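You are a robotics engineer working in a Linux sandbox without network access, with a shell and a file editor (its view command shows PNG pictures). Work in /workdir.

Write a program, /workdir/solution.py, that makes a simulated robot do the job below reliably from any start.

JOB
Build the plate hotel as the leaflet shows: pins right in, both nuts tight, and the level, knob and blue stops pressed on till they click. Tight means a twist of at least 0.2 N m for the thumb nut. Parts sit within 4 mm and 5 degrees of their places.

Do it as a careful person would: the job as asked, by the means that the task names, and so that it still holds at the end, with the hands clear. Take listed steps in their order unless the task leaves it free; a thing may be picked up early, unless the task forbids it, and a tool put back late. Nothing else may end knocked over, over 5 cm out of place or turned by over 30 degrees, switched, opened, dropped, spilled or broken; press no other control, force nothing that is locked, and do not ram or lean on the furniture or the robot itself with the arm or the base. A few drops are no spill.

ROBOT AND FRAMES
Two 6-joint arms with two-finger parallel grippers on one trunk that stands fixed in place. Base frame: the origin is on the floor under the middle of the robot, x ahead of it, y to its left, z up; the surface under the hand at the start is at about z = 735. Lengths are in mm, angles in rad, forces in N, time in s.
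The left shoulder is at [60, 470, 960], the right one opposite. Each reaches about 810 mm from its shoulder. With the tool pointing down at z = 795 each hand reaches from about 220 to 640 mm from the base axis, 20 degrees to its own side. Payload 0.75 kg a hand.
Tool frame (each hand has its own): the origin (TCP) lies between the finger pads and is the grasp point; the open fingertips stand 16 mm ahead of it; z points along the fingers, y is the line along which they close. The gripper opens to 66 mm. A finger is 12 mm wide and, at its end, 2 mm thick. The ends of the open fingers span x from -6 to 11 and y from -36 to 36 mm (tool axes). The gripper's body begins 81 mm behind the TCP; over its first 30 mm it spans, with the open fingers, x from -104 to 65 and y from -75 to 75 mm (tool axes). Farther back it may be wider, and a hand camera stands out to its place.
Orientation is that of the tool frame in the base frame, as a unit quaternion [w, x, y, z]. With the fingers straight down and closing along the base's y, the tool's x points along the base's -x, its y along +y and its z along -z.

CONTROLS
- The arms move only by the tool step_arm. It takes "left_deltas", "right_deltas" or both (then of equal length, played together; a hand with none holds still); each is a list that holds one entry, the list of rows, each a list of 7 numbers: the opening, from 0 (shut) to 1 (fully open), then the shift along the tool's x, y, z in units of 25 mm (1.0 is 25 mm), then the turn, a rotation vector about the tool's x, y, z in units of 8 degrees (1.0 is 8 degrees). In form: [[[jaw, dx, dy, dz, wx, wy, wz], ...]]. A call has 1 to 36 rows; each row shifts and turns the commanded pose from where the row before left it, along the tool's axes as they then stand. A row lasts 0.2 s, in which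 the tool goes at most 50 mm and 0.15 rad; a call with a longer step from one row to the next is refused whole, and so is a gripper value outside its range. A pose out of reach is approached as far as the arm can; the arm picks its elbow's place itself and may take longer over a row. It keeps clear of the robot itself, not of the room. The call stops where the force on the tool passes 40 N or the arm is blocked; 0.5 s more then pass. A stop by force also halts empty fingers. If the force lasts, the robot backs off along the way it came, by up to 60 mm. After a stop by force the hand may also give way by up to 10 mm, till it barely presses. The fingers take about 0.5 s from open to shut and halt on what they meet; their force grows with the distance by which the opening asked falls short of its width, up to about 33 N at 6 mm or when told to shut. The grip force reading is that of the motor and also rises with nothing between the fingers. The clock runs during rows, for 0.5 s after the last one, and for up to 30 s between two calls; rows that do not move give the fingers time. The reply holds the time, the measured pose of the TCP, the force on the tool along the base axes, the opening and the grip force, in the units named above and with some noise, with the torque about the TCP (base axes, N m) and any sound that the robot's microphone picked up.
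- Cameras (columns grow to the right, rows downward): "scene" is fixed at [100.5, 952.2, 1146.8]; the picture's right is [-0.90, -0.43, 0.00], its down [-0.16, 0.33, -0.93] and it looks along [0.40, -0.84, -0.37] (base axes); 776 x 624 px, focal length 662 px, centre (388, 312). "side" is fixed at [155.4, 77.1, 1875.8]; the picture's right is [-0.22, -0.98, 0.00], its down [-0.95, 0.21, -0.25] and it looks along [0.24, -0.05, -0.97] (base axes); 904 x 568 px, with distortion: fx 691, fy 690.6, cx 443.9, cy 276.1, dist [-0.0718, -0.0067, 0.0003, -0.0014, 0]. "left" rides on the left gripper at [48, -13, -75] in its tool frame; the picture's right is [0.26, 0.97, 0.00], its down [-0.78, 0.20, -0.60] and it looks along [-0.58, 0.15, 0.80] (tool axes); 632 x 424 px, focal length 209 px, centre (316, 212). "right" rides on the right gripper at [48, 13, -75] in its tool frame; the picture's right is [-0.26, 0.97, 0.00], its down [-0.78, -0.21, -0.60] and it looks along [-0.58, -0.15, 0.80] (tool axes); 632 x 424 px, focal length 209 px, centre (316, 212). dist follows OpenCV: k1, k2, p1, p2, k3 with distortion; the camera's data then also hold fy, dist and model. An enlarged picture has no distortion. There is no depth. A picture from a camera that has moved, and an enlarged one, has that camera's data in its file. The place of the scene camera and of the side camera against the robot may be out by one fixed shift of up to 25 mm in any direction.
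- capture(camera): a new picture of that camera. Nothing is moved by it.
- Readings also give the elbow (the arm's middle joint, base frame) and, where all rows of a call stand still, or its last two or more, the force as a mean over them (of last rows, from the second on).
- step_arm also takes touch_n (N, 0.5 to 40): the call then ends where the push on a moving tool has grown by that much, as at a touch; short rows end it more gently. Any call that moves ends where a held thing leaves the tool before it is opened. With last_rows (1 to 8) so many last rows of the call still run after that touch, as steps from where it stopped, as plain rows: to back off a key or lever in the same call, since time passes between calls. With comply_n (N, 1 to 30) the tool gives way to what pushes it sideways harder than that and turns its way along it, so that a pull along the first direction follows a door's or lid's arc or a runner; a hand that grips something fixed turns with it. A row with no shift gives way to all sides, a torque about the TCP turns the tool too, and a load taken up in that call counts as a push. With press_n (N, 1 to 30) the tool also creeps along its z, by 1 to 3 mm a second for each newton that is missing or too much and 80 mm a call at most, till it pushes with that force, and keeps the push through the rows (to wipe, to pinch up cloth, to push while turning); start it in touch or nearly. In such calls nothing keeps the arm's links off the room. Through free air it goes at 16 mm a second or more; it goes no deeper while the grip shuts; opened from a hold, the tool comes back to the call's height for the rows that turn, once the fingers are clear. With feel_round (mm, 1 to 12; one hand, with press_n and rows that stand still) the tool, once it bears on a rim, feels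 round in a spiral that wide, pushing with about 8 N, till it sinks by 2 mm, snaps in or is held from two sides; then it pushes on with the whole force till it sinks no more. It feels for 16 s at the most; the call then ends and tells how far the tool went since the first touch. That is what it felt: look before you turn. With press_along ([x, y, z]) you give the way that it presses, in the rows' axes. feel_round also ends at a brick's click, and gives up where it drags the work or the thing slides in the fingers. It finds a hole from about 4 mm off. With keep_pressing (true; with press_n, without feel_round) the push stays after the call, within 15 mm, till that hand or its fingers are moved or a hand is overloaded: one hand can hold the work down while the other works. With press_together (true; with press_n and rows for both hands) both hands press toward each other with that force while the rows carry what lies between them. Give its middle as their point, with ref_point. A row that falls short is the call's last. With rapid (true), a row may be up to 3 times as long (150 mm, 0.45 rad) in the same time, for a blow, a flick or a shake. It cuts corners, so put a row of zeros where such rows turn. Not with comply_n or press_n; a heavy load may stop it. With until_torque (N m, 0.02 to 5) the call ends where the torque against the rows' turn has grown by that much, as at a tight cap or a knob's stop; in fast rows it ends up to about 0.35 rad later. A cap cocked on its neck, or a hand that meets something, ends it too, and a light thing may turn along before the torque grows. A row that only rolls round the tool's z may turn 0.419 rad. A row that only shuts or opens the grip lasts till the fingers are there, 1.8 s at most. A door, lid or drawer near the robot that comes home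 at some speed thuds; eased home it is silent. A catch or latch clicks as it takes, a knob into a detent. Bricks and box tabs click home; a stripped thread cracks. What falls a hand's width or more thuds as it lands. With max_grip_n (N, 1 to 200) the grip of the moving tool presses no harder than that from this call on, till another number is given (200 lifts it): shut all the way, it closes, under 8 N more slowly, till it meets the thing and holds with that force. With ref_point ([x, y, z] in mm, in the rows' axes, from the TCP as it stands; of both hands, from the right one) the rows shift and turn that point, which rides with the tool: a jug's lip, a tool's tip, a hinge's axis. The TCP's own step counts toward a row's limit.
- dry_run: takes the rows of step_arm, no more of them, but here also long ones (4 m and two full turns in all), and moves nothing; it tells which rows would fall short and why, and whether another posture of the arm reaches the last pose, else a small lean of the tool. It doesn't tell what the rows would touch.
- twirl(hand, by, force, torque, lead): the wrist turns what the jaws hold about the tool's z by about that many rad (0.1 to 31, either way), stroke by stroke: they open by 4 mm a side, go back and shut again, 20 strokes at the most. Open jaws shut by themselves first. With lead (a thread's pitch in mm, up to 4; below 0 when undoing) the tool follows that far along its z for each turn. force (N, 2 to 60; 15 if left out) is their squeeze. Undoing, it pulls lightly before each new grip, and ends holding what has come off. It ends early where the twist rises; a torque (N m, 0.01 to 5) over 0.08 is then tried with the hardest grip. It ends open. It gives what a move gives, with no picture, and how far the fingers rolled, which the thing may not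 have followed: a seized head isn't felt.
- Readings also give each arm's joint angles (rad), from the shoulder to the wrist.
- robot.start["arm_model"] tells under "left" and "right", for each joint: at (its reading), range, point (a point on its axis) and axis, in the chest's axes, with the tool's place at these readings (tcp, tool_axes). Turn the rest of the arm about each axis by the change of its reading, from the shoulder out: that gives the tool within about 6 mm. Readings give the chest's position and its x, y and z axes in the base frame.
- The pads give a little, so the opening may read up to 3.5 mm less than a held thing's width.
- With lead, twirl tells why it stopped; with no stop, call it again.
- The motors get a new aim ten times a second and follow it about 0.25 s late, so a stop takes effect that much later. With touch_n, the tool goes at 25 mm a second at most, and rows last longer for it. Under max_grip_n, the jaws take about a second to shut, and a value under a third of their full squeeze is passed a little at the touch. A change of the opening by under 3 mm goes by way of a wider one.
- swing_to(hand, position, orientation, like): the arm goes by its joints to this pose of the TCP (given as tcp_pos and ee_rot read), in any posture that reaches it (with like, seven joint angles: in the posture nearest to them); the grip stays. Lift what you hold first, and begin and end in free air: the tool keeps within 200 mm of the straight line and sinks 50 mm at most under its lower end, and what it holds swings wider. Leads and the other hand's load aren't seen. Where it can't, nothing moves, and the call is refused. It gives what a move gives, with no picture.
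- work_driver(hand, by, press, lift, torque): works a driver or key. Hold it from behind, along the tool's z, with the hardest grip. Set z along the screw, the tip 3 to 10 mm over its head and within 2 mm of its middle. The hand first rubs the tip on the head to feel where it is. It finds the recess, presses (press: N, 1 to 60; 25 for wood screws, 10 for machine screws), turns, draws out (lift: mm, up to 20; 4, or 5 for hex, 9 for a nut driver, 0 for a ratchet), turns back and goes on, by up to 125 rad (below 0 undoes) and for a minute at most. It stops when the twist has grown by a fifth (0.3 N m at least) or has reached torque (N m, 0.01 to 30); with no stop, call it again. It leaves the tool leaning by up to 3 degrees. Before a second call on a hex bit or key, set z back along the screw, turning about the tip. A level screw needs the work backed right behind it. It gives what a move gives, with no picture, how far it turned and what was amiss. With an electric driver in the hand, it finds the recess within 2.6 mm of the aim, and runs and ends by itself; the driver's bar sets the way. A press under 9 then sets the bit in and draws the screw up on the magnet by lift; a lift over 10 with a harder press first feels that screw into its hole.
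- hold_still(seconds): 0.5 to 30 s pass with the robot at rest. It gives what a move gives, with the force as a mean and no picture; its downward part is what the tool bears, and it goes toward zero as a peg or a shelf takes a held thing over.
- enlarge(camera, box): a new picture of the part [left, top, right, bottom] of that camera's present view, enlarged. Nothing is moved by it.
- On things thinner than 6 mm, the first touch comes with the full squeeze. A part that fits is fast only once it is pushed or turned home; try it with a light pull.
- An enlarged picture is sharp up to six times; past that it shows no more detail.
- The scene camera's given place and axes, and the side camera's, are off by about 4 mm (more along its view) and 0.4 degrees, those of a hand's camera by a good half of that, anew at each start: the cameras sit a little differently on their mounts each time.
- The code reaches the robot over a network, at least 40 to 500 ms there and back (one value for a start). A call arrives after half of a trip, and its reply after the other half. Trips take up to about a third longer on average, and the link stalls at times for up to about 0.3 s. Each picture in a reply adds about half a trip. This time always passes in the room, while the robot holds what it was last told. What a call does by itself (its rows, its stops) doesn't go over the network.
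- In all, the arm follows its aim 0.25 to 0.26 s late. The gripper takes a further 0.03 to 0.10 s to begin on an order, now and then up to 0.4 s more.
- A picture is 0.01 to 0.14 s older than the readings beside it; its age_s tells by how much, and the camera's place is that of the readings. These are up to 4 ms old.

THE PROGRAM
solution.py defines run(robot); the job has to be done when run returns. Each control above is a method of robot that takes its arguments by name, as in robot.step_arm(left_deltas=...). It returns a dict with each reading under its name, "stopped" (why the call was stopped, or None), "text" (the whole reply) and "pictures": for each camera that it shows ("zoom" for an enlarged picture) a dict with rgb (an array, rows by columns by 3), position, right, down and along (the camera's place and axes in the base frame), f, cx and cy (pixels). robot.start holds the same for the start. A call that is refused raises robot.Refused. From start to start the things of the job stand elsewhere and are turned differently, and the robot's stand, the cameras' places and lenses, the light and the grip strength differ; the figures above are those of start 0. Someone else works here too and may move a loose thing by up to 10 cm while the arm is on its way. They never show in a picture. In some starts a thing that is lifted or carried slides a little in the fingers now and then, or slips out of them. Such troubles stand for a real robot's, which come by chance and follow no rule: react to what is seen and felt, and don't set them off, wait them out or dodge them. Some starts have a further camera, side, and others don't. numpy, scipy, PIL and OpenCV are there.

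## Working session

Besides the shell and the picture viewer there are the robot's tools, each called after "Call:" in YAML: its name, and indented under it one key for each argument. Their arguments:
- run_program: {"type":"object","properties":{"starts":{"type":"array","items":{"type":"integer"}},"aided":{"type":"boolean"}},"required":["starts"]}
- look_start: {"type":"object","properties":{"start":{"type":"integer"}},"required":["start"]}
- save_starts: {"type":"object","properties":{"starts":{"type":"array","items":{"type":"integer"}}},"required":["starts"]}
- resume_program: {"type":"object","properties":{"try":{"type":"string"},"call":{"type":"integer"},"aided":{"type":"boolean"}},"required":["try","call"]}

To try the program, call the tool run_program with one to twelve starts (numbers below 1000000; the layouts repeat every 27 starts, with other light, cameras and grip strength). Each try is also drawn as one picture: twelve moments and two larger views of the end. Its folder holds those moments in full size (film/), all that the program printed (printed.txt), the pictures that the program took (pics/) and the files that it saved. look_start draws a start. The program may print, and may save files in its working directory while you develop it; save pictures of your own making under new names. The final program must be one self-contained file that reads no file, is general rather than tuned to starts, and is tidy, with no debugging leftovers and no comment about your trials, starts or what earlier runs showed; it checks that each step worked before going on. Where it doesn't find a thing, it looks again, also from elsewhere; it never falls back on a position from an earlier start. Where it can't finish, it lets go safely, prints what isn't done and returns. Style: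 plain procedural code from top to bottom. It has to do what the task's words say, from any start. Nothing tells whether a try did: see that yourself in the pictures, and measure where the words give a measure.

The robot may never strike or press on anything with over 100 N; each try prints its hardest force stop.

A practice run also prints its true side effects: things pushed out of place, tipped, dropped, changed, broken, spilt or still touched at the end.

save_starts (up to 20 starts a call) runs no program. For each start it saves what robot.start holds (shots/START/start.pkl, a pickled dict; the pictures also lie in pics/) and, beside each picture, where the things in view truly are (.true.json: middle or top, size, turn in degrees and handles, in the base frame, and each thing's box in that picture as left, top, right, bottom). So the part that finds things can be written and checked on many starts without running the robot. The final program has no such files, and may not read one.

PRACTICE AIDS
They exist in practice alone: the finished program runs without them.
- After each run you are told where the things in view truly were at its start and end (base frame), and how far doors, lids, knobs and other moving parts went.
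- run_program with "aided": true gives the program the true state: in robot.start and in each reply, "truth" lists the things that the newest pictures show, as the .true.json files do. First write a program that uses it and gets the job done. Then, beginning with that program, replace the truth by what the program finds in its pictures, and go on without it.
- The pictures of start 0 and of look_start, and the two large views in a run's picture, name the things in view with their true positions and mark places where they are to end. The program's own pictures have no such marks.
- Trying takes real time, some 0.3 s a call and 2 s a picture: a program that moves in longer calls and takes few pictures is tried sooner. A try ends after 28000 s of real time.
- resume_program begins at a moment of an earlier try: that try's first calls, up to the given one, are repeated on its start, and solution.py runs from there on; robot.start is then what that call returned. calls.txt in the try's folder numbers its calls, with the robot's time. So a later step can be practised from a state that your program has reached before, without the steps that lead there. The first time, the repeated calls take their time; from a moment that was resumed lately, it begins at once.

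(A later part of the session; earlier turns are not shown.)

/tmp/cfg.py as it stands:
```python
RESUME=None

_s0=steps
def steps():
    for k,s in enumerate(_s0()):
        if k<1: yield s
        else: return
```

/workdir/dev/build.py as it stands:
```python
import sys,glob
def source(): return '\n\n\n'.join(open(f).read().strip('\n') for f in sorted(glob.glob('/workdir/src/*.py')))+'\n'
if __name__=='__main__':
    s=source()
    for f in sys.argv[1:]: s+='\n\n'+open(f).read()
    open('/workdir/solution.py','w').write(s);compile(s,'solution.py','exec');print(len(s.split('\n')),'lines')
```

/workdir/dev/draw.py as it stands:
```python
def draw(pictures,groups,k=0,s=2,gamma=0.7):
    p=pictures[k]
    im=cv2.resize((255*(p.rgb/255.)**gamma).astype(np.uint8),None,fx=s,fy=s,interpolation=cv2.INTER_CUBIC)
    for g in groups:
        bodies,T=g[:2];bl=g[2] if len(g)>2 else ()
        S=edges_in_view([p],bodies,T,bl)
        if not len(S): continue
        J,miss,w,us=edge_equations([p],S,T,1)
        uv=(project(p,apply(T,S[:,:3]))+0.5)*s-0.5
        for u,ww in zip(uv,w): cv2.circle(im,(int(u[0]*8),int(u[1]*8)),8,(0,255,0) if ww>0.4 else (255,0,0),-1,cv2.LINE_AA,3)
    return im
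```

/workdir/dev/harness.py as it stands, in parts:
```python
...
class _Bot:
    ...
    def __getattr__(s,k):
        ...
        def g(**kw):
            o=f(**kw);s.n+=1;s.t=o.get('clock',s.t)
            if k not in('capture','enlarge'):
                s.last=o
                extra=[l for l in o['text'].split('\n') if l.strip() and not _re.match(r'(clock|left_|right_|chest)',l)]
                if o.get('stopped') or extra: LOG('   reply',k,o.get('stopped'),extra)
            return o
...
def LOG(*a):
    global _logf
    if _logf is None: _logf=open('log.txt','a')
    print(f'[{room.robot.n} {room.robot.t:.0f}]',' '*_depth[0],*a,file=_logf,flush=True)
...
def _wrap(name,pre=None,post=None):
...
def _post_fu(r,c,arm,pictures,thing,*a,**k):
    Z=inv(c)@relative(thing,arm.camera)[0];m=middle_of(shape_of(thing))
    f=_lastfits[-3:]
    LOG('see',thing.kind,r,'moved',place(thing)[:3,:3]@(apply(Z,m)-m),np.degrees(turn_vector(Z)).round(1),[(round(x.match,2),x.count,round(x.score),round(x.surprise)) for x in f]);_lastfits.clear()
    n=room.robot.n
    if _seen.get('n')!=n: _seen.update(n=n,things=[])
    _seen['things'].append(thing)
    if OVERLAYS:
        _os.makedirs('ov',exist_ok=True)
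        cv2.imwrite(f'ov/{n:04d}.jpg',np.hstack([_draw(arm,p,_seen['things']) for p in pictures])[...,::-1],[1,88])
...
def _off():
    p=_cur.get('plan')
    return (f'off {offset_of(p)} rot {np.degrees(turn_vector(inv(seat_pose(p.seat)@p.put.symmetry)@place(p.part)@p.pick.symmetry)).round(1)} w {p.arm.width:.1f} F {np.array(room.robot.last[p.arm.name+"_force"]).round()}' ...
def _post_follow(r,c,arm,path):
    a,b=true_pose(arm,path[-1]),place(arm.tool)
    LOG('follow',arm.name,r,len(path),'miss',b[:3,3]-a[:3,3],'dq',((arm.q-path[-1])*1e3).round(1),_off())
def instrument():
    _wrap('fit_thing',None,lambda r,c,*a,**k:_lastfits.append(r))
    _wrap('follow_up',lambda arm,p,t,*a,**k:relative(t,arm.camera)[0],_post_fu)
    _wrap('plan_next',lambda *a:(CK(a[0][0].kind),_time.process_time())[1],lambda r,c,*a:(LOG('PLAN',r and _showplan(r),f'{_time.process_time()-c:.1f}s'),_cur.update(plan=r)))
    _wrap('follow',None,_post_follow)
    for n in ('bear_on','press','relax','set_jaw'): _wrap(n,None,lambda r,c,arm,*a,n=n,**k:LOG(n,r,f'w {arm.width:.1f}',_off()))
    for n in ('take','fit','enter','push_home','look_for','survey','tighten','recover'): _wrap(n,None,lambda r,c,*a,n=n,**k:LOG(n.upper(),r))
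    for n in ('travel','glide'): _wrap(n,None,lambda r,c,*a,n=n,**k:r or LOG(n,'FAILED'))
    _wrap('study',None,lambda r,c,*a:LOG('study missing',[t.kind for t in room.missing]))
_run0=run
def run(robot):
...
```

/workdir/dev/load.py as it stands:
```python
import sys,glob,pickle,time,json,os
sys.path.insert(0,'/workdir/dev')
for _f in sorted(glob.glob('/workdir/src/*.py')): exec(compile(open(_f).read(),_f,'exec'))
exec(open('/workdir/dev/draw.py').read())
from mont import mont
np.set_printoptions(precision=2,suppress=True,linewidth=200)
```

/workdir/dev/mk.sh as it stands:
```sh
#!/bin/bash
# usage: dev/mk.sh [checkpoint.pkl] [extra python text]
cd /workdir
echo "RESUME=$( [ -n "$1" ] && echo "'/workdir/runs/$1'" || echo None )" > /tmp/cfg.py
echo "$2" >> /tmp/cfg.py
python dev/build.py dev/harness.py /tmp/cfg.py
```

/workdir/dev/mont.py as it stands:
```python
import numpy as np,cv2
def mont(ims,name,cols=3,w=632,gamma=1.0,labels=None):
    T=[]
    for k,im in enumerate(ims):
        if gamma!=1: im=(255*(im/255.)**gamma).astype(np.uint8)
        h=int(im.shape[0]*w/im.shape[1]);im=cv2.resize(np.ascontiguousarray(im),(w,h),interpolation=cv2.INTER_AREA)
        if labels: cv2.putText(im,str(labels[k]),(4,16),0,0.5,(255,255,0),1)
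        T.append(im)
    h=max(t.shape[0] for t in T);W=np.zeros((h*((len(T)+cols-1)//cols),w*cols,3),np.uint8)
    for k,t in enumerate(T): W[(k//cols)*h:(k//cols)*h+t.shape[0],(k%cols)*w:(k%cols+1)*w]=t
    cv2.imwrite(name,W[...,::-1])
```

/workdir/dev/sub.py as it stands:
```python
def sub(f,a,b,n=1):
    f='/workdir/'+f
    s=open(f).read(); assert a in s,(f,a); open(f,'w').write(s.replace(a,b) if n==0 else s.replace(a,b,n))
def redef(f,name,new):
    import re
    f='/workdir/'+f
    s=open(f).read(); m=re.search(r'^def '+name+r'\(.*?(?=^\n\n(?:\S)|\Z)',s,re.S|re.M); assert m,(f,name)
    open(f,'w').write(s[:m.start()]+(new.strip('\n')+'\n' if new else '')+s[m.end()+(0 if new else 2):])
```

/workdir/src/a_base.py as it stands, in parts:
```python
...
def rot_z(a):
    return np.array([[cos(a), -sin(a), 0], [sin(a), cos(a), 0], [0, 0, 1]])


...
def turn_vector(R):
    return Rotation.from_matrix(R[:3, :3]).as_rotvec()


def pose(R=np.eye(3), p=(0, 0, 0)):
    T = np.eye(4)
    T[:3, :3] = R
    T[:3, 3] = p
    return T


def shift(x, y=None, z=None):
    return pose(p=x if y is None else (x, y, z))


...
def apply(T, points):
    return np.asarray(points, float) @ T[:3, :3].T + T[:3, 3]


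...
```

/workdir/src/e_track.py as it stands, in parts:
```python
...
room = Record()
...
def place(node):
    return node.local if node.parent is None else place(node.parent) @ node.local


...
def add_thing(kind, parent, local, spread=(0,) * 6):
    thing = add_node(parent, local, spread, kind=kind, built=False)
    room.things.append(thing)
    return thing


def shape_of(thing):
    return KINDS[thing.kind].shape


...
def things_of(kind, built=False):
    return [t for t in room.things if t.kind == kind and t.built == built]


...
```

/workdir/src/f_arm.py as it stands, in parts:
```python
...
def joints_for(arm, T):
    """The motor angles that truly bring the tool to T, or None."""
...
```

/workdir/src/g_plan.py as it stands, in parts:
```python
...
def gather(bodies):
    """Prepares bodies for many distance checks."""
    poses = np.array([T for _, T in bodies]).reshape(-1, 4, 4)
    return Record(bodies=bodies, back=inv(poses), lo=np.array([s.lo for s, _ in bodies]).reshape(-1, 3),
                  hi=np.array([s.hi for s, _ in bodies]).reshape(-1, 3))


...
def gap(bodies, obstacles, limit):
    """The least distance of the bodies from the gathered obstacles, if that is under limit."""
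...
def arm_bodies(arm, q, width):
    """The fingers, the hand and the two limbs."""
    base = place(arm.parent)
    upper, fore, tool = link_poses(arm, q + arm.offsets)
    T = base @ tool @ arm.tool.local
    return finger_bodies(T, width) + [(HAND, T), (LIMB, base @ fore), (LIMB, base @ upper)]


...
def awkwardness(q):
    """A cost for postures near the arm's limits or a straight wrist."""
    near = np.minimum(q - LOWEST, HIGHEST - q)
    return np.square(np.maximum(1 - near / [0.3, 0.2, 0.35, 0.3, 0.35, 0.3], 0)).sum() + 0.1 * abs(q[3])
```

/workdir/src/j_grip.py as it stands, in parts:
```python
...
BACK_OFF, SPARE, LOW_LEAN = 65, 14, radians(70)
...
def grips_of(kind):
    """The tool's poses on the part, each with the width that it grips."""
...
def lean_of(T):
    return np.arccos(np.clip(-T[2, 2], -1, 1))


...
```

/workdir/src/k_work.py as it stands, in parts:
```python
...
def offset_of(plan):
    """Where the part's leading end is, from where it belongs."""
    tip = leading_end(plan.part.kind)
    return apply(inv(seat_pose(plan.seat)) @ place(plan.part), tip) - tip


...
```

```bash
cd /workdir/runs/014_start3; cut -c1-220 log.txt; ls ov
```

```text
[1 3]        reply step_arm None ["right joints allow a turn about the tool's z of: [2.269, -3.665]"]
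[1 3]    follow right True 11 miss [-2.95  1.74  1.99] dq [  7.1 -15.5   6.   -4.9  -1.3   3. ] 
[2 5]        reply step_arm None ["left joints allow a turn about the tool's z of: [3.316, -2.618]"]
[2 5]    follow left True 5 miss [-0.35  0.39 -0.91] dq [ 0.7  0.2  2.4 -2.3  1.   3.2] 
[4 5]   study missing ['leaflet', 'nest', 'nest', 'nest', 'nest', 'bar', 'holder with target', 'pin', 'pin', 'stop', 'stop', 'post', 'nut']
[5 15]        reply step_arm None ["left joints allow a turn about the tool's z of: [3.316, -2.618]"]
[5 15]    follow left True 5 miss [ 0.84 -0.56 -0.39] dq [-1.3  0.9 -0.1  2.8 -4.4 -7. ] 
[7 15]   study missing ['leaflet', 'nest', 'nest', 'holder with target', 'stop', 'stop', 'post', 'nut']
[8 24]        reply step_arm None ["left joints allow a turn about the tool's z of: [3.142, -2.793]"]
[8 24]    follow left True 6 miss [-1.4   0.67 -1.59] dq [ 1.9  1.8  1.  -4.7  8.1  1. ] 
[10 24]   study missing ['nest', 'nest', 'holder with target', 'stop', 'post', 'nut']
[11 30]        reply step_arm None ["left joints allow a turn about the tool's z of: [1.222, -4.712]"]
[11 30]    follow left True 15 miss [ 1.6  -0.95  1.25] dq [ 0.9  2.  -7.5 -1.7  0.7  2. ] 
[13 30]   study missing ['nest', 'nest', 'holder with target', 'stop', 'post']
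[14 38]        reply step_arm None ["left joints allow a turn about the tool's z of: [5.236, -0.873]"]
[14 38]    follow left True 25 miss [ 0.91  0.62 -1.39] dq [-3.7 -1.5  5.4  4.5 -7.5 -0.1] 
[16 38]   study missing ['nest', 'nest', 'holder with target', 'stop']
[17 45]        reply step_arm None ["left joints allow a turn about the tool's z of: [5.236, -0.873]"]
[17 45]    follow left True 18 miss [-5.25 -3.36  6.3 ] dq [  7.1 -24.7   0.2   0.1   5.3   7.5] 
[18 48]        reply step_arm None ["right joints allow a turn about the tool's z of: [2.618, -3.316]"]
[18 48]    follow right True 13 miss [ 3.28 -2.09 -3.32] dq [-12.9   7.4   0.2  12.5  -2.   -6.6] 
[20 48]   study missing ['nest', 'nest', 'stop']
[21 52]        reply step_arm None ["right joints allow a turn about the tool's z of: [2.793, -3.142]"]
[21 52]    follow right True 5 miss [1.19 0.11 0.61] dq [  1.7   6.7 -10.5  -5.4   7.8  -1.7] 
[23 52]   study missing ['nest', 'stop']
[24 56]        reply step_arm None ["right joints allow a turn about the tool's z of: [2.793, -3.142]"]
[24 56]    follow right True 6 miss [-1.86  0.39 -0.67] dq [ 0.7 -1.4  2.8  4.7  4.5  3.8] 
[26 56]   study missing ['nest']
[27 60]        reply step_arm None ["right joints allow a turn about the tool's z of: [4.887, -1.047]"]
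[27 60]    follow right True 14 miss [ 1.82 -0.13  0.45] dq [-0.7  2.8 -7.2 -4.6  1.5 -1.8] 
[29 60]   study missing ['nest']
[30 68]        reply step_arm None ["right joints allow a turn about the tool's z of: [0.349, -5.76]"]
[30 68]    follow right True 28 miss [-0.36  0.2   0.25] dq [ 0.4 -0.9  0.2  1.2 -0.5  8.3] 
[32 68]   study missing ['nest']
[33 72]         reply step_arm None ["right joints allow a turn about the tool's z of: [3.316, -2.618]"]
[33 72]     follow right True 16 miss [ 0.43  1.53 -5.55] dq [  3.3  16.9 -12.4  -1.4  14.2  -4.5] 
[35 72]    study missing ['nest']
[36 76]         reply step_arm None ["right joints allow a turn about the tool's z of: [3.316, -2.618]"]
[36 76]     follow right True 9 miss [1.2  0.23 4.47] dq [  2.7 -18.6   0.6  -2.3  -9.    3.4] 
[38 76]    study missing []
[38 76]   LOOK_FOR True
[38 76]  SURVEY None
[38 76]  LOOK_FOR True
[38 76]  CHECKPOINT 38 upright
[38 76]  PLAN upright@[501. 279.] left -> [542.  26. 749.] | pick lean 22 az -85 cam low c 0.2+0.0 | put lean 68 az -1 cam top c 0.2+0.0 | total 0.5 0.1s
[39 79]        reply step_arm None ["right joints allow a turn about the tool's z of: [3.316, -2.618]"]
[39 79]    follow right True 7 miss [-2.14  1.9   0.86] dq [ 6.9 -6.9  0.7 -3.1  6.8  7.5] 
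[40 86]        reply step_arm None ["left joints allow a turn about the tool's z of: [1.396, -4.538]"]
[40 86]    follow left True 30 miss [ 1.5   2.98 -4.44] dq [-7.9 13.7 -6.9  2.5  2.2 -9.7] 
[42 86]   see upright True moved [-0.3  -2.85  0.63] [-0.2 -0.1  0.1] [(0.92, 361, 306, 7), (0.91, 340, 305, 3), (0.91, 340, 306, 1)]
[43 88]        reply step_arm None ["left joints allow a turn about the tool's z of: [1.396, -4.538]"]
[43 88]    follow left True 4 miss [-2.68  0.35 -1.63] dq [ 1.8  0.8  3.9 -6.4  3.   2.4] 
[44 89]        reply step_arm None ["left joints allow a turn about the tool's z of: [1.396, -4.538]"]
[44 89]    follow left True 2 miss [ 0.85 -0.04 -0.08] dq [-1.5  2.2 -3.2  3.7  1.6  0.5] 
[45 91]       reply step_arm None ["left joints allow a turn about the tool's z of: [1.396, -4.538]"]
[45 91]   set_jaw None w 49.6 
[46 93]        reply step_arm None ["left joints allow a turn about the tool's z of: [1.396, -4.538]"]
[46 93]    follow left True 6 miss [-1.95  1.35 -7.84] dq [ 1.1 13.8  3.5 -5.5 -9.   4.3] 
[48 93]   see upright True moved [ 0.26 -1.23  0.22] [-0.3  0.3 -0.2] [(0.84, 306, 243, 6), (0.83, 306, 242, 2), (0.82, 306, 241, 0)]
[48 93]  TAKE True
[49 98]        reply step_arm None ["left joints allow a turn about the tool's z of: [1.745, -4.189]"]
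[49 98]    follow left True 21 miss [-2.83 -1.59  2.9 ] dq [ 5.4 -7.   0.3 11.3  3.2 -4. ] off [ 2.21 -3.7  69.6 ] rot [-0.3 -0.4  0.1] w 49.6 F [-3.  5. -1.]
[51 98]   see upright True moved [-0.02 -0.03 -0.17] [0.1 0.  0.1] [(0.87, 305, 237, 2), (0.87, 306, 240, 0), (0.87, 306, 239, 0)]
[51 98]   see foot True moved [ 0.28  0.21 -0.17] [ 0.1 -0.   0.1] [(0.87, 176, 193, 1), (0.85, 176, 192, 1), (0.85, 175, 191, 1)]
[52 100]         reply step_arm None ["left joints allow a turn about the tool's z of: [1.745, -4.189]"]
[52 100]     follow left True 3 miss [1.82 1.28 0.95] dq [-4.6 -2.9  1.9 -1.  -5.6  1.6] off [-0.94  1.74 48.93] rot [-0.  -0.2 -0. ] w 49.6 F [-0.  1. -1.]
[54 100]    see upright True moved [ 0.01 -0.01 -0.04] [-0.  0.  0.] [(0.89, 305, 239, 0), (0.88, 305, 239, 0), (0.89, 306, 241, 0)]
[54 100]    see foot True moved [-0.14  0.34 -0.26] [0.1 0.1 0. ] [(0.89, 151, 157, 2), (0.88, 151, 156, 1), (0.88, 151, 157, 1)]
[55 102]         reply step_arm None ["left joints allow a turn about the tool's z of: [1.745, -4.189]"]
[55 102]     follow left True 1 miss [ 0.4   0.57 -1.27] dq [-0.5  3.3 -1.6 -0.4  2.5  0.7] off [-0.82  0.4  41.73] rot [0.  0.1 0.2] w 49.6 F [-3.  5. -1.]
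[56 102]         reply step_arm None ["left joints allow a turn about the tool's z of: [1.745, -4.189]"]
[56 102]     follow left True 1 miss [-0.04  0.39 -1.59] dq [ 0.1  3.  -0.3 -0.7  2.  -0.2] off [-0.78 -0.09 41.4 ] rot [-0.   0.2  0.1] w 49.6 F [ 2. -3. -4.]
[57 104]        reply step_arm None ["left joints allow a turn about the tool's z of: [1.92, -4.189]"]
[57 104]    bear_on True w 49.6 off [ 0.53  0.16 35.61] rot [ 0.1 -0.3  0.1] w 49.6 F [ 0.  1. -2.]
[57 104]   ENTER True
[58 106]        reply step_arm None ["left joints allow a turn about the tool's z of: [1.92, -4.014]"]
[58 106]    bear_on True w 49.6 off [0.22 0.78 2.22] rot [ 0.  -0.  -0.1] w 49.6 F [-4.  5.  0.]
[59 108]        reply step_arm None ["left joints allow a turn about the tool's z of: [1.92, -4.014]"]
[59 108]    press True w 49.6 off [-1.1  -0.2   0.21] rot [-0.3  0.3  0. ] w 49.6 F [ 2. -3. 10.]
[60 109]        reply step_arm None ["left joints allow a turn about the tool's z of: [1.92, -4.014]"]
[60 109]    relax None w 49.6 off [-0.44 -0.57 -0.18] rot [-0.4  0.2 -0. ] w 49.6 F [ 1.  1. -3.]
[60 109]   PUSH_HOME True
[61 110]       reply step_arm None ["left joints allow a turn about the tool's z of: [1.92, -4.014]"]
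[61 110]   set_jaw None w 61.7 
[62 112]        reply step_arm None ["left joints allow a turn about the tool's z of: [1.92, -4.014]"]
[62 112]    follow left True 7 miss [ 1.26 -0.46  0.61] dq [ -2.4  -0.1   0.9 -10.1  -4.9   2.3] 
[64 112]   see upright True moved [ 0.47  0.15 -0.59] [-0.2  0.2 -0.2] [(0.9, 307, 260, 1), (0.9, 307, 261, 1), (0.9, 307, 261, 0)]
[64 112]  FIT True
[64 112]  LOOK_FOR True
[64 112]  CHECKPOINT 64 upright
[64 112]  PLAN upright@[ 483. -338.] right -> [540. -95. 749.] | pick lean 22 az 87 cam low c 0.1+0.0 | put lean 68 az -1 cam top c 0.2+0.0 | total 0.5 0.0s
[65 118]        reply step_arm None ["left joints allow a turn about the tool's z of: [1.92, -4.014]"]
[65 118]    follow left True 23 miss [-7.42  0.08  4.71] dq [-18.9 -24.9   2.2  19.   12.1 -18.2] 
[66 122]        reply step_arm None ["right joints allow a turn about the tool's z of: [4.887, -1.047]"]
[66 122]    follow right True 14 miss [ 1.02 -2.17 -3.72] dq [-6.8 13.3 -7.1  3.3  3.2 -7.2] 
[68 122]   see upright True moved [-0.06  0.41  0.1 ] [ 0.1 -0.   0. ] [(0.93, 352, 302, 1), (0.92, 352, 302, 0), (0.92, 352, 301, 0)]
[69 124]        reply step_arm None ["right joints allow a turn about the tool's z of: [4.887, -1.047]"]
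[69 124]    follow right True 4 miss [ 0.78 -0.22  0.39] dq [ 0.2 -0.2 -2.3 -3.7  0.2  7.9] 
[70 125]        reply step_arm None ["right joints allow a turn about the tool's z of: [4.887, -1.047]"]
[70 125]    follow right True 2 miss [ 0.7  -0.52 -0.18] dq [-1.5  3.1 -6.1 -4.6  6.3  1.6] 
[71 126]       reply step_arm None ["right joints allow a turn about the tool's z of: [4.887, -1.047]"]
[71 126]   set_jaw None w 49.6 
[72 128]        reply step_arm None ["right joints allow a turn about the tool's z of: [4.887, -1.222]"]
[72 128]    follow right True 6 miss [-2.75 -1.6  -5.47] dq [ 1.3  7.6  6.9 -9.4 -8.8  4.3] 
[74 128]   see upright True moved [0.15 0.63 0.85] [ 0.  -0.1  0.2] [(0.87, 303, 251, 4), (0.87, 303, 251, 1), (0.87, 303, 253, 0)]
[74 128]  TAKE True
[75 134]        reply step_arm None ["right joints allow a turn about the tool's z of: [4.189, -1.92]"]
[75 134]    follow right True 23 miss [-0.73  1.06  2.49] dq [ 2.2 -4.5  1.3 -2.9  0.1 11.4] off [-2.36 -0.78 70.17] rot [ 0.2  0.7 -0. ] w 49.6 F [-3. -3. -1.]
[77 134]   see upright True moved [-0.04  0.01 -0.09] [ 0.1  0.  -0.1] [(0.86, 304, 235, 1), (0.86, 304, 235, 0), (0.85, 303, 233, 0)]
[77 134]   see foot True moved [-0.29 -0.51  0.12] [-0.   0.1 -0.2] [(0.83, 210, 201, 2), (0.82, 210, 201, 1), (0.82, 210, 202, 0)]
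[78 136]         reply step_arm None ["right joints allow a turn about the tool's z of: [4.014, -1.92]"]
[78 136]     follow right True 3 miss [-0.1  -1.45 -0.66] dq [-1.6 -1.8  4.   1.9 -1.2  2.3] off [ 1.39 -0.41 47.3 ] rot [-0.2  0.1 -0.2] w 49.6 F [-1.  0. -2.]
[80 136]    see upright True moved [-0.    0.   -0.02] [ 0.  0. -0.] [(0.86, 304, 233, 0), (0.85, 304, 231, 0), (0.85, 304, 231, 0)]
[80 136]    see foot True moved [ 0.08 -0.08 -0.28] [ 0.1 -0.  -0. ] [(0.94, 153, 156, 1), (0.93, 153, 155, 1), (0.93, 153, 155, 1)]
[81 138]         reply step_arm None ["right joints allow a turn about the tool's z of: [4.014, -1.92]"]
[81 138]     follow right True 1 miss [-0.37 -1.19 -1.4 ] dq [-1.  -0.6  2.8  5.3 -1.6 -9.9] off [ 2.03 -0.93 41.53] rot [-0.3 -0.5  0. ] w 49.6 F [-1. -1. -2.]
[82 138]         reply step_arm None ["right joints allow a turn about the tool's z of: [4.014, -1.92]"]
[82 138]     follow right True 1 miss [ 0.56 -0.35 -0.23] dq [-1.   1.2 -2.4  3.2  0.4 -3.8] off [ 0.5   0.45 42.75] rot [-0.1 -0.1 -0.1] w 49.6 F [-3. -4. -2.]
[83 140]        reply step_arm None ["right joints allow a turn about the tool's z of: [4.014, -1.92]"]
[83 140]    bear_on True w 49.6 off [-0.45  0.02 33.57] rot [ 0.1 -0.   0.1] w 49.6 F [ 0. -0. -1.]
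[83 140]   ENTER True
[84 142]        reply step_arm None ["right joints allow a turn about the tool's z of: [4.014, -2.094]"]
[84 142]    bear_on True w 49.6 off [ 0.16  0.3  -0.3 ] rot [ 0.1 -0.2  0. ] w 49.6 F [-3. -4. -1.]
[85 144]        reply step_arm None ["right joints allow a turn about the tool's z of: [4.014, -2.094]"]
[85 144]    press True w 49.6 off [-0.1   0.16 -0.63] rot [ 0.   0.1 -0.2] w 49.6 F [ 3.  3. 10.]
[86 145]        reply step_arm None ["right joints allow a turn about the tool's z of: [4.014, -2.094]"]
[86 145]    relax None w 49.6 off [ 0.04 -0.05 -0.27] rot [-0.   0.1 -0.3] w 49.6 F [-1. -1. -2.]
[86 145]   PUSH_HOME True
[87 146]       reply step_arm None ["right joints allow a turn about the tool's z of: [4.014, -2.094]"]
[87 146]   set_jaw None w 61.4 
[88 148]        reply step_arm None ["right joints allow a turn about the tool's z of: [3.84, -2.094]"]
[88 148]    follow right True 7 miss [1.03 1.51 0.73] dq [ 0.7  4.6 -9.3  1.2  4.  -6.5] 
[90 148]   see upright True moved [0.76 0.25 0.01] [-0.4 -0.1  0.3] [(0.9, 297, 255, 1), (0.91, 294, 256, 0), (0.92, 293, 257, 0)]
[90 148]  FIT True
[90 148]  CHECKPOINT 90 end
0042.jpg
0048.jpg
0051.jpg
0054.jpg
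0064.jpg
0068.jpg
0074.jpg
0077.jpg
0080.jpg
0090.jpg
```

View /workdir/runs/014_start3/film.png

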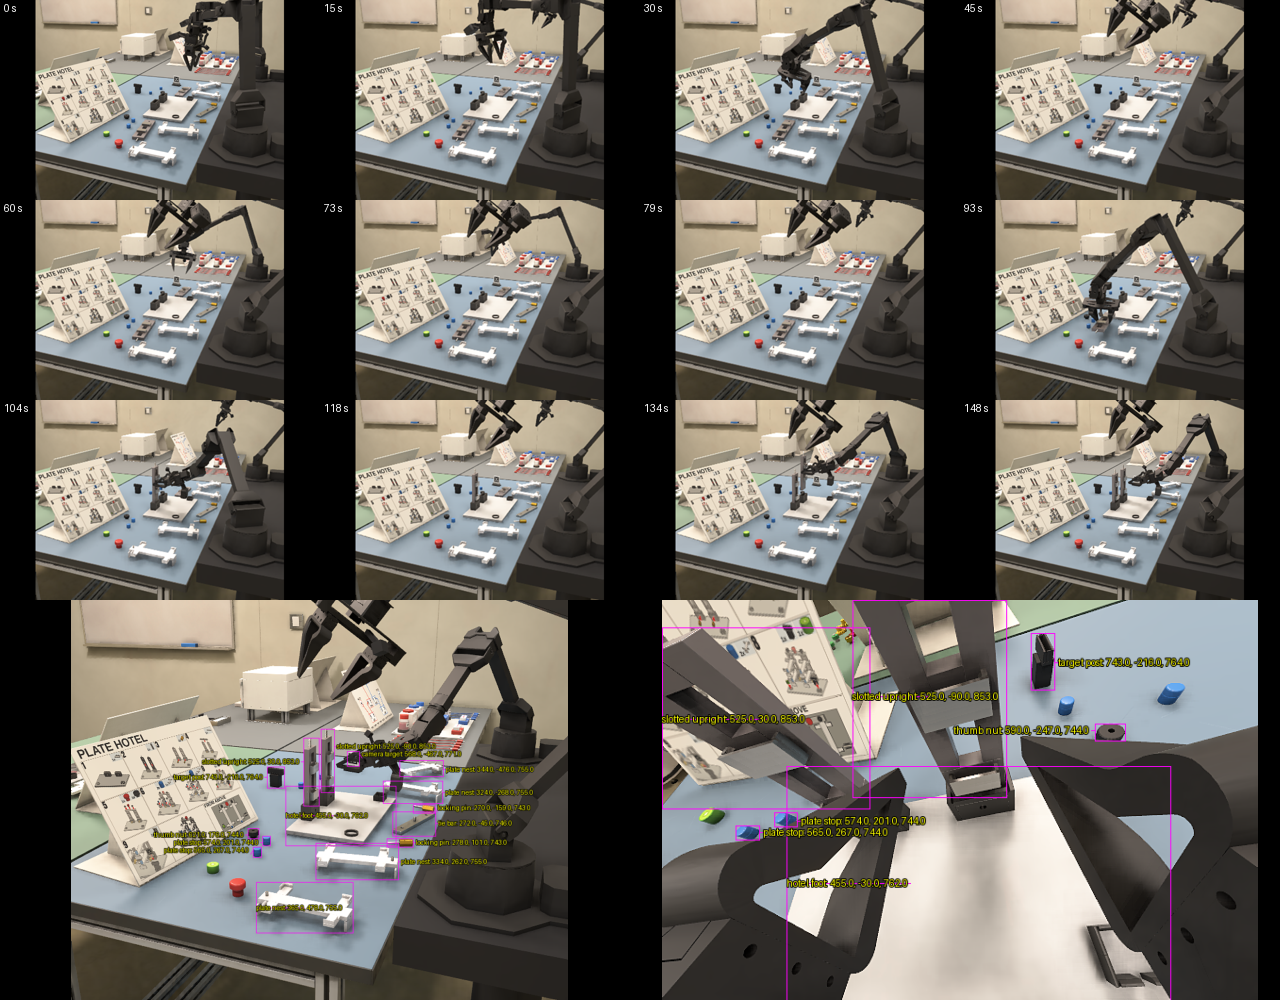

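```bash
cd /workdir; python - <<'EOF'
exec(open('/workdir/dev/sub.py').read())
sub('dev/harness.py',"r'(clock|left_|right_|chest)'","r'(clock|left_|right_|chest|(left|right) joints allow)'")
sub('dev/harness.py',"_run0=run","""_s0=steps;UPTO=99
def steps():
    for k,s in enumerate(_s0()):
        if k>=UPTO: return
        yield s
_run0=run""")
sub('dev/harness.py',"""    LOG('follow',arm.name,r,len(path),'miss',b[:3,3]-a[:3,3],'dq',((arm.q-path[-1])*1e3).round(1),_off())""","""    LOG('follow',arm.name[0],'' if r else 'STOPPED',len(path),'miss',(b[:3,3]-a[:3,3]).round(1),_off())
    _pk.dump((arm.name,c,path[-1],arm.q,arm.lead),open('moves.pkl','ab'))""")
sub('dev/harness.py',"_wrap('follow',None,","_wrap('follow',lambda arm,p:(arm.q,arm.aim-arm.q),")
sub('dev/harness.py',"f'off {offset_of(p)} rot","f'off {offset_of(p).round(1)} rot")
sub('dev/harness.py',"place(thing)[:3,:3]@(apply(Z,m)-m),np.degrees(turn_vector(Z)).round(1),[(round(x.match,2),x.count,round(x.score),round(x.surprise)) for x in f])","(place(thing)[:3,:3]@(apply(Z,m)-m)).round(1),round(np.degrees(norm(turn_vector(Z))),1),'n',f[0].count,' '.join(f'{x.match:.2f}/{x.score:.0f}/{x.surprise:.0f}' for x in f))")
EOF
dev/mk.sh 014_start3/ck_90.pkl "UPTO=3"
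```

```text
1756 lines
```

Call:
resume_program:
  try: "014_start3"
  call: 90

```text
start 3: the program ran to its end; ended at 327 s after 136 calls; force stops 0; side effects: none; picture: runs/015_start3/film.png
truly, at the start (base frame, mm): hotel foot middle [455.0, -30.0, 762.0], turned -90.0 degrees; slotted upright middle [485.0, 281.0, 747.0], turned 6.0 degrees; locking pin middle [278.0, 101.0, 743.0], turned -68.0 degrees; plate nest middle [334.0, 262.0, 755.0], turned -82.0 degrees; plate nest middle [365.0, 478.0, 755.0], turned 88.0 degrees; slotted upright middle [478.0, -333.0, 747.0], turned 178.0 degrees; locking pin middle [270.0, -159.0, 743.0], turned -100.0 degrees; plate nest middle [324.0, -268.0, 755.0], turned -100.0 degrees; plate nest middle [344.0, -476.0, 755.0], turned -36.0 degrees; tie bar middle [272.0, -45.0, 746.0], turned -109.0 degrees; target post middle [743.0, -216.0, 764.0], turned -5.0 degrees; camera target middle [568.0, -467.0, 771.0], turned -13.0 degrees; thumb nut middle [621.0, 176.0, 744.0], turned -64.0 degrees; plate stop middle [574.0, 201.0, 744.0], turned -4.0 degrees; plate stop middle [565.0, 267.0, 744.0], turned -21.0 degrees; thumb nut middle [590.0, -247.0, 744.0], turned 53.0 degrees
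truly, at the end (base frame, mm): hotel foot middle [455.0, -30.0, 762.0], turned -90.0 degrees; slotted upright middle [525.0, 30.0, 853.0], turned -90.0 degrees; locking pin middle [515.0, 29.0, 768.0], turned -89.0 degrees; plate nest middle [334.0, 262.0, 755.0], turned -82.0 degrees; plate nest middle [365.0, 478.0, 755.0], turned 88.0 degrees; slotted upright middle [526.0, -90.0, 853.0], turned -90.0 degrees; locking pin middle [515.0, -91.0, 768.0], turned -90.0 degrees; plate nest middle [324.0, -268.0, 755.0], turned -100.0 degrees; plate nest middle [344.0, -476.0, 755.0], turned -36.0 degrees; tie bar middle [530.0, -30.0, 945.0], turned 90.0 degrees; target post middle [743.0, -216.0, 764.0], turned -5.0 degrees; camera target middle [568.0, -467.0, 771.0], turned -13.0 degrees; thumb nut middle [621.0, 176.0, 744.0], turned -64.0 degrees; plate stop middle [574.0, 201.0, 744.0], turned -4.0 degrees; plate stop middle [565.0, 267.0, 744.0], turned -21.0 degrees; thumb nut middle [590.0, -247.0, 744.0], turned 53.0 degrees
calls 226 t 327 built 5
```

```bash
cd /workdir/runs/015_start3; cut -c1-200 log.txt | grep -v "follow . *[0-9]* miss \[[^]]*\] *$" | grep -v -e LOOK_FOR -e set_jaw; cat > /workdir/dev/ov.py <<'EOF'
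import sys,cv2,glob,numpy as np
sys.path.insert(0,'/workdir/dev')
from mont import mont
d=sys.argv[1];ims=[];lab=[]
for a in sys.argv[2:]:
    n=int(a.rstrip('zw'));im=cv2.imread(f'/workdir/runs/{d}/ov/{n:04d}.jpg')[...,::-1]
    T=[im[:,k:k+632] for k in range(0,im.shape[1],632)]
    if a.endswith('z'): T=T[-1:]
    if a.endswith('w'): T=T[:1]
    ims+=T;lab+=[n]*len(T)
mont(ims,'/workdir/v/a.png',cols=2 if len(ims)<=4 else 3,w=632 if len(ims)<=4 else 500,labels=lab)
EOF
```

```text
[90 0]  CHECKPOINT 90 pin
[90 0]  PLAN pin@[291. 101.] left -> [475. 203. 743.] | pick lean 15 az -160 cam top c 0.1+0.0 | put lean 15 az -150 cam top c 0.0+0.1 | total 0.2 1.3s
[94 160]   see pin True moved [ 1.1  0.6 -0.7] 0.3 n 115 0.93/99/3 0.94/99/2 0.94/99/1
[100 166]   see pin True moved [0.1 0.2 0.4] 0.3 n 84 0.92/92/1 0.95/92/1 0.95/92/0
[100 166]  TAKE True
[101 168]    follow l  9 miss [ 1.1 -0.8  3.5] off [ 1.6  0.9 31.5] rot [ 0.1 -0.2 -0.4] w 17.0 F [-3.  2.  1.]
[102 170]    follow l  4 miss [-0.1 -0.4 -1.3] off [ 0.2 -0.3  2.5] rot [-0.2  0.1  0.1] w 17.0 F [ 1. -0.  1.]
[103 171]    follow l  1 miss [-1.5  1.  -4.3] off [-1.7 -0.8 -0.4] rot [-0.2  0.2  0.2] w 17.0 F [ 6. -3. -2.]
[104 172]    follow l  1 miss [-0.8  0.2 -0.8] off [-0.5 -0.6  3.3] rot [ 0.2  0.5 -0.2] w 17.0 F [ 1. -0. -3.]
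[105 173]   bear_on True w 17.0 off [2.8 0.2 2.1] rot [ 0.1 -0.8  0.1] w 17.0 F [ 1. -0.  1.]
[106 174]   relax None w 17.0 off [ 2.4 -0.4  1.6] rot [-0.  -0.6 -0.1] w 17.0 F [-0.  0. -2.]
[110 178]   see pin True moved [-0.6 -0.4 -1.3] 0.2 n 113 0.89/101/4 0.90/101/4 0.89/101/4
[110 178]  FIT True
[110 178]  CHECKPOINT 110 pin
[110 178]  PLAN pin@[475. 200.] left -> [529.  25. 769.] | pick lean 38 az 31 cam top c 0.3+0.6 | put lean 38 az -1 cam top c 0.1+0.9 | total 2.1 0.1s
[113 184]   see pin True moved [ 0.2  1.2 -0.5] 0.2 n 111 0.98/115/2 0.98/115/1 0.98/116/1
[119 191]   see pin True moved [-0.3 -0.4  1. ] 1.4 n 75 0.99/96/3 0.99/102/1 1.00/102/0
[119 191]  TAKE True
[120 194]    follow l  9 miss [-2.  -2.6  3.3] off [  2.7 -58.8   3.3] rot [ 0.1  0.1 -0.3] w 17.0 F [-2.  4.  2.]
[122 194]   see pin True moved [ 0.  -0.1 -0.4] 1.2 n 65 1.00/89/1 0.99/94/1 1.00/104/1
[122 194]   see foot True moved [ 0.8 -0.3  0.5] 0.2 n 324 0.90/288/3 0.89/290/1 0.88/291/1
[123 196]     follow l  3 miss [ 2.3  1.7 -0.1] off [ -1.7 -34.7  -0.3] rot [-0.2 -0.3  0. ] w 17.0 F [-3.  6.  1.]
[125 196]    see pin True moved [ 0.  -0.  -0.4] 0.6 n 65 0.95/86/1 0.96/95/0 0.96/96/0
[125 196]    see foot True moved [-0.1  0.3  0.1] 0.1 n 349 0.93/325/3 0.92/325/2 0.93/326/1
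[126 197]     follow l  1 miss [ 0.1  0.3 -0.1] off [ -0.2 -31.9  -0. ] rot [ 0.1  0.1 -0.1] w 17.0 F [-4.  5.  0.]
[127 199]    bear_on True w 17.0 off [  0.4 -22.4   0.2] rot [ 0.3  0.3 -0.1] w 17.0 F [-4.  6.  0.]
[127 199]   ENTER True
[128 201]    bear_on True w 17.0 off [ 0.5  0.2 -0.7] rot [0.1 0.2 0. ] w 17.0 F [-5.  6.  2.]
[129 202]    press True w 17.0 off [ 2.   0.4 -0.3] rot [ 0.8  0.5 -0.2] w 17.0 F [-8. -4. -3.]
[130 203]    relax None w 17.0 off [ 0.3  0.  -0.1] rot [ 0.7  0.6 -0.1] w 17.0 F [-4.  6. -1.]
[130 203]   PUSH_HOME True
[134 206]   see pin True moved [-0.1 -0.  -1.9] 1.2 n 69 0.93/84/8 0.95/85/7 0.95/80/3
[134 206]  FIT True
[134 206]  CHECKPOINT 134 pin
[134 206]  PLAN pin@[ 278. -159.] right -> [ 325. -134.  743.] | pick lean 8 az 170 cam top c 0.0+0.8 | put lean 8 az 101 cam top c 0.0+0.0 | total 0.8 0.7s
[138 217]   see pin True moved [ 0.8  1.  -0.2] 0.2 n 113 0.88/108/2 0.88/107/1 0.88/108/1
[142 223]    follow r  6 miss [-0.4 -0.6 -0.5] off [24.2 -2.  44.7] rot [ 0.6 -0.1 68.5] w 17.0 F [ 1.  2. -3.]
[144 223]   see pin True moved [ 0.1 -0.1  0.4] 0.4 n 81 0.99/89/1 0.99/89/1 0.99/90/0
[144 223]  TAKE True
[145 227]    follow r  12 miss [0.3 0.8 0.7] off [-0.4 -0.6 28.6] rot [-0.3  0.1 -0.4] w 17.0 F [-3. -2.  1.]
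[146 228]    follow r  4 miss [-2.2 -2.3 -1.3] off [2.2 1.9 2.9] rot [ 0.3 -0.3  0.6] w 17.0 F [-2. -2.  1.]
[147 229]    follow r  1 miss [1.5 1.6 1. ] off [-2.  -1.3  5. ] rot [-0.1  0.2  0.3] w 17.0 F [-2. -2.  1.]
[148 230]    follow r  1 miss [ 0.4  0.5 -0. ] off [ 0.  -0.4  4. ] rot [-0.  -0.1 -0.7] w 17.0 F [ 2.  2. -2.]
[149 232]   bear_on True w 17.0 off [ 0.4 -0.6 -0.5] rot [-0.3  0.   0.1] w 17.0 F [-1. -3.  8.]
[150 232]   relax None w 17.0 off [ 0.1 -0.9 -0.5] rot [-0.3  0.1  0.4] w 17.0 F [-0. -1.  2.]
[154 236]   see pin True moved [ 0.4  0.4 -0.7] 0.4 n 112 0.94/112/1 0.94/112/1 0.94/112/1
[154 236]  FIT True
[154 236]  CHECKPOINT 154 pin
[154 236]  PLAN pin@[ 325. -133.] right -> [526. -95. 769.] | pick lean 37 az -79 cam top c 0.3+1.0 | put lean 38 az -1 cam top c 0.1+0.9 | total 2.6 0.0s
[157 242]   see pin True moved [-0.7 -0.6 -1.3] 0.3 n 109 0.95/111/6 0.95/112/6 0.95/112/6
[165 250]   see pin True moved [ 0.4 -1.8  0.8] 0.4 n 86 0.93/98/10 0.94/99/7 0.94/99/1
[165 250]  TAKE True
[166 254]    follow r  15 miss [ 5.6 -1.6  7.1] off [  1.7 -50.5   7.9] rot [ 1.   0.6 -0.3] w 17.3 F [-2. -4.  1.]
[168 254]   see pin True moved [ 0.2  0.  -0.1] 0.4 n 86 0.98/102/3 0.95/101/1 0.94/102/0
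[168 254]   see foot True moved [-0.   0.1 -0.4] 0.1 n 270 0.94/266/1 0.94/267/0 0.94/266/0
[169 256]     follow r  2 miss [-1.5  1.8 -1.2] off [ -1.7 -38.6  -1.6] rot [-0.5  0.1 -0.1] w 17.3 F [-2. -4.  0.]
[171 256]    see pin True moved [ 0.1  0.  -0.1] 0.3 n 86 0.94/100/1 0.94/100/1 0.94/100/0
[171 256]    see foot True moved [-0.1  0.1  0.3] 0.2 n 258 0.92/252/4 0.93/254/3 0.93/255/1
[172 258]     follow r  1 miss [ 0.4 -0.7  0.2] off [  0.7 -31.5   0.4] rot [ 0.1 -0.1 -0.1] w 17.3 F [-2. -3.  0.]
[173 259]     follow r  1 miss [-0.4  0.9 -0.3] off [ -1.  -32.4  -0.1] rot [ 0.1 -0.2  0.1] w 17.3 F [-2. -4.  1.]
[174 260]    bear_on True w 17.3 off [  0.7 -24.1   0. ] rot [-0.1  0.  -0. ] w 17.3 F [-2. -3.  1.]
[174 260]   ENTER True
[175 262]    bear_on True w 17.3 off [ 0.  -1.1 -1.3] rot [-0.5  0.3 -0.3] w 17.3 F [-5. -4.  2.]
[176 264]    press True w 17.3 off [-0.1 -1.  -0.7] rot [-0.4 -0.1  0.1] w 17.3 F [-12.  -2.  -3.]
[177 265]    relax None w 17.3 off [ 0.5 -1.4 -0.8] rot [-0.1 -0.1 -0.1] w 17.3 F [ 1.  2. -2.]
[177 265]   PUSH_HOME True
[181 268]   see pin True moved [-0.2 -0.4 -1.2] 1.0 n 76 0.99/88/4 0.97/90/4 0.97/91/1
[181 268]  FIT True
[181 268]  CHECKPOINT 181 bar
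[181 268]  PLAN bar@[282. -46.] right -> [ 560. -354.  735.] | pick lean 0 az -40 cam top c 0.0+0.0 | put lean 0 az 0 cam top c 0.0+0.0 | total 0.0 1.3s
[184 274]   see bar True moved [0.  0.6 0.3] 0.1 n 128 1.00/111/1 1.00/111/0 1.00/111/0
[191 281]   see bar True moved [0.3 0.7 0.5] 0.4 n 122 0.98/101/2 0.98/101/1 0.98/102/0
[191 281]  TAKE True
[192 286]    follow r  18 miss [-0.9 -2.3  4.3] off [ 0.6 -2.1 32.5] rot [ 0.7  0.4 -0.4] w 25.5 F [-4. -3. -2.]
[193 287]    follow r  4 miss [ 0.4  2.8 -0.1] off [-2.  2.  4.] rot [ 0.1 -0.1  0. ] w 25.5 F [-5. -2. -3.]
[194 288]    follow r  1 miss [ 0.2  1.6 -0. ] off [-1.2  1.1  4. ] rot [-0.1 -0.   0.2] w 25.5 F [ 3.  2. -5.]
[195 289]    follow r  1 miss [-2.4 -1.  -2.4] off [-0.9 -2.7  1.3] rot [-0.2  0.6 -0.3] w 25.5 F [ 5.  2. -5.]
[196 290]   bear_on True w 25.5 off [1.3 0.7 0.3] rot [-0.1 -0.3  0.1] w 25.5 F [-5. -2. -0.]
[197 291]   relax None w 25.5 off [2.4 0.1 1. ] rot [-0.3 -0.5  0. ] w 25.5 F [ 1.  0. -3.]
[201 295]   see bar True moved [ 0.6 -0.3 -0.3] 0.1 n 130 1.00/113/0 1.00/113/0 1.00/113/0
[201 295]  FIT True
[201 295]  CHECKPOINT 201 bar
[201 295]  PLAN bar@[ 562. -356.] right -> [540. -36. 934.] | pick lean 37 az -54 cam low c 0.3+0.0 | put lean 37 az 88 cam low c 0.2+0.0 | total 2.2 0.1s
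[204 302]   see bar True moved [0.7 0.1 0.6] 0.3 n 187 0.96/162/2 0.96/162/2 0.96/163/2
[210 308]   see bar True moved [ 0.3 -0.3  0.7] 0.2 n 145 0.94/127/1 0.95/127/0 0.95/127/0
[210 308]  TAKE True
[211 314]    follow r  27 miss [-2.4  2.2  5.2] off [-2.1 -2.4 56.3] rot [ 1.2 -0.7  0.4] w 25.8 F [ 1. -1. -1.]
[213 314]   see bar True moved [ 0.   0.  -0.1] 0.1 n 143 0.97/128/1 0.97/127/0 0.97/128/0
[213 314]   see foot True moved [ 0.3 -0.4 -0.4] 0.1 n 62 1.00/70/0 1.00/70/0 1.00/70/0
[214 316]     follow r  4 miss [ 0.5 -2.4 -6.2] off [ 2.6  0.5 24.5] rot [-0.5 -0.6 -0.2] w 25.8 F [-7. -4. -4.]
[216 316]    see bar True moved [0. 0. 0.] 0.1 n 143 0.98/127/0 0.98/127/0 0.96/126/0
[216 316]    see foot True moved [ 0.   0.  -0.1] 0.0 n 56 1.00/64/0 1.00/64/0 1.00/64/0
[217 318]     follow r  1 miss [ 1.3 -0.5 -1.7] off [ 0.5  1.2 24.2] rot [-0.2 -0.1 -0.1] w 25.8 F [ 3.  2. -3.]
[218 319]     follow r  1 miss [ 0.5  0.6 -1.8] off [-0.6  0.4 24.2] rot [-0.3 -0.1 -0.1] w 25.8 F [ 6.  4. -3.]
[219 320]    bear_on True w 25.8 off [ 0.4 -1.  11.2] rot [-0.5 -0.2  0.1] w 25.8 F [10.  6. -3.]
[219 320]   ENTER True
[220 322]    bear_on True w 25.8 off [-0.8 -0.3  0.7] rot [-0.1  0.3 -0. ] w 25.8 F [5. 2. 3.]
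[221 323]    press True w 25.8 off [-0.7 -0.1  0.6] rot [-0.   0.5 -0.1] w 25.8 F [3. 2. 6.]
[222 324]    relax None w 25.8 off [-0.8 -0.3  0.8] rot [ 0.   0.5 -0.1] w 25.8 F [ 4.  1. -2.]
[222 324]   PUSH_HOME True
[226 327]   see bar True moved [ 0.3  0.  -0.6] 0.3 n 108 0.95/153/1 0.95/153/1 0.95/153/0
[226 327]  FIT True
[226 327]  CHECKPOINT 226 end
```

```bash
cd /workdir; cat > src/l_nut.py <<'EOF'
# ---------------------------------------------------------------- screwing a nut down
# The hand cannot reach the studs from straight above. It leans, and swings round the stud in strokes.

STROKE_STEP = radians(7.5)


def strokes_for(arm, nut, grip, obstacles):
    """The longest run of clockwise turns of this grip about the nut's axis that the arm can swing through."""
    best, run, last = [], [], None
    for angle in -np.arange(96) * STROKE_STEP:
        q = joints_for(arm, nut @ pose(rot_z(angle)) @ grip)
        if q is not None:
            bodies = arm_bodies(arm, q, 26 + SPARE)
            if awkwardness(q) > 1.1 or gap(bodies[2:], obstacles, 12) < 12 or gap(bodies[:2], obstacles, 1) < 1:
                q = None
        if q is None or (run and np.abs(q - last).max() > 0.33):
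            run = []
        if q is not None:
            run, last = run + [angle], q
        best = max(best, run[:30], key=len)
    return best


def plan_strokes(nut, arms):
    """The arm, the grip and the turns that give the longest stroke."""
    T, found = place(nut), []
    for arm in arms:
        obstacles = gather([(shape_of(t), place(t)) for t in room.things if t is not nut])
        for grip, _ in grips_of("nut"):
            if lean_of(grip) < radians(48):
                found.append((arm, grip, strokes_for(arm, T, grip, obstacles)))
    return found
EOF
cat > /tmp/d2.py <<'EOF'
exec(open('dev/load.py').read())
vars(room).update(pickle.load(open('runs/015_start3/ck_226.pkl','rb')))
for u in things_of('upright',True):
    n=add_thing('nut',u,shift(0,0,195.2));print(place(n)[:3,3])
    t=time.time()
    for arm,g,r in plan_strokes(n,room.arms):
        if r: print(arm.name,round(np.degrees(lean_of(g))),'low' if g[2,0]<0 else 'top',len(r)*7.5-7.5,[round(np.degrees(np.arctan2(*(place(n)@pose(rot_z(a))@g)[1::-1,2]))) for a in (r[0],r[-1])],[joints_for(arm,place(n)@pose(rot_z(a))@g) for a in (r[0],r[-1])])
    print(time.time()-t)
    room.things.remove(n)
EOF
python /tmp/d2.py
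```

```text
[540.56 -95.57 944.53]
0.14150023460388184
[542.84  23.95 944.29]
0.10684895515441895
```

```bash
cd /workdir; sed -i 's/gap(bodies\[2:\], obstacles, 12)/gap(bodies[2:4], obstacles, 12)/' src/l_nut.py; python /tmp/d2.py
```

```text
[540.56 -95.57 944.53]
right 15 low 75.0 [75, -1] [array([ 0.65,  0.85,  0.56,  0.11,  1.49, -0.74]), array([ 0.76,  0.87,  0.52, -0.23,  1.52,  0.66])]
right 15 top 30.0 [82, 52] [array([0.64, 0.86, 0.56, 0.14, 1.52, 2.26]), array([0.68, 0.75, 0.76, 0.02, 1.35, 2.81])]
right 23 low 112.5 [97, -16] [array([ 0.59,  0.88,  0.54,  0.3 ,  1.52, -1.18]), array([ 0.82,  0.84,  0.62, -0.39,  1.46,  0.98])]
right 23 top 45.0 [21, -24] [array([ 0.75,  0.63,  1.  , -0.19,  1.11, -2.84]), array([ 0.84,  0.9 ,  0.5 , -0.42,  1.56, -2.04])]
right 30 low 127.5 [104, -24] [array([ 0.54,  0.89,  0.57,  0.45,  1.52, -1.36]), array([ 0.87,  0.84,  0.66, -0.54,  1.45,  1.17])]
right 30 top 52.5 [104, 52] [array([0.53, 0.87, 0.6 , 0.46, 1.5 , 1.76]), array([0.66, 0.53, 1.21, 0.13, 0.87, 2.72])]
right 38 low 135.0 [104, -31] [array([ 0.5 ,  0.84,  0.71,  0.59,  1.43, -1.45]), array([ 0.91,  0.9 ,  0.6 , -0.69,  1.51,  1.33])]
right 38 top 60.0 [29, -31] [array([ 0.75,  0.46,  1.39, -0.26,  0.63, -2.89]), array([ 0.92,  0.89,  0.62, -0.7 ,  1.5 , -1.8 ])]
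right 45 low 67.5 [112, 44] [array([ 0.46,  0.94,  0.57,  0.73,  1.55, -1.57]), array([ 0.67,  0.42,  1.51,  0.16,  0.42, -0.35])]
right 45 top 60.0 [29, -31] [array([ 0.76,  0.41,  1.52, -0.41,  0.43, -2.74]), array([ 0.96,  0.87,  0.72, -0.83,  1.45, -1.71])]
0.18965721130371094
[542.84  23.95 944.29]
left 30 low 52.5 [-16, -69] [array([ 0.81,  0.89,  0.55, -0.26,  1.35,  0.61]), array([ 0.65,  0.89,  0.56,  0.29,  1.35, -0.52])]
left 30 top 15.0 [-16, -32] [array([ 0.81,  0.85,  0.63, -0.26,  1.31, -2.52]), array([ 0.76,  0.78,  0.77, -0.11,  1.19, -2.83])]
left 38 low 82.5 [-1, -84] [array([ 0.87,  0.89,  0.6 , -0.49,  1.34,  0.97]), array([ 0.58,  0.89,  0.61,  0.53,  1.33, -0.89])]
left 38 top 30.0 [-1, -32] [array([ 0.88,  0.87,  0.66, -0.5 ,  1.31, -2.14]), array([ 0.78,  0.67,  1.02, -0.18,  0.92, -2.77])]
left 45 low 97.5 [6, -92] [array([ 0.92,  0.91,  0.63, -0.69,  1.33,  1.2 ]), array([ 0.53,  0.9 ,  0.64,  0.72,  1.33, -1.12])]
left 45 top 37.5 [6, -32] [array([ 0.93,  0.89,  0.68, -0.69,  1.32, -1.92]), array([ 0.78,  0.6 ,  1.2 , -0.31,  0.7 , -2.65])]
right 38 low 52.5 [74, 21] [array([ 0.74,  0.94,  0.51,  0.33,  1.11, -0.72]), array([ 0.93,  0.91,  0.56, -0.4 ,  1.07,  0.52])]
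right 38 top 15.0 [74, 59] [array([0.74, 0.9 , 0.6 , 0.34, 1.07, 2.4 ]), array([0.79, 0.81, 0.78, 0.16, 0.9 , 2.73])]
right 45 low 60.0 [66, 6] [array([ 0.75,  0.76,  0.91,  0.39,  0.75, -0.72]), array([ 1.  ,  0.97,  0.52, -0.67,  1.13,  0.9 ])]
right 45 top 30.0 [36, 6] [array([ 0.89,  0.71,  1.02, -0.31,  0.63, -2.85]), array([ 1.01,  0.94,  0.59, -0.69,  1.1 , -2.21])]
0.1398921012878418
```

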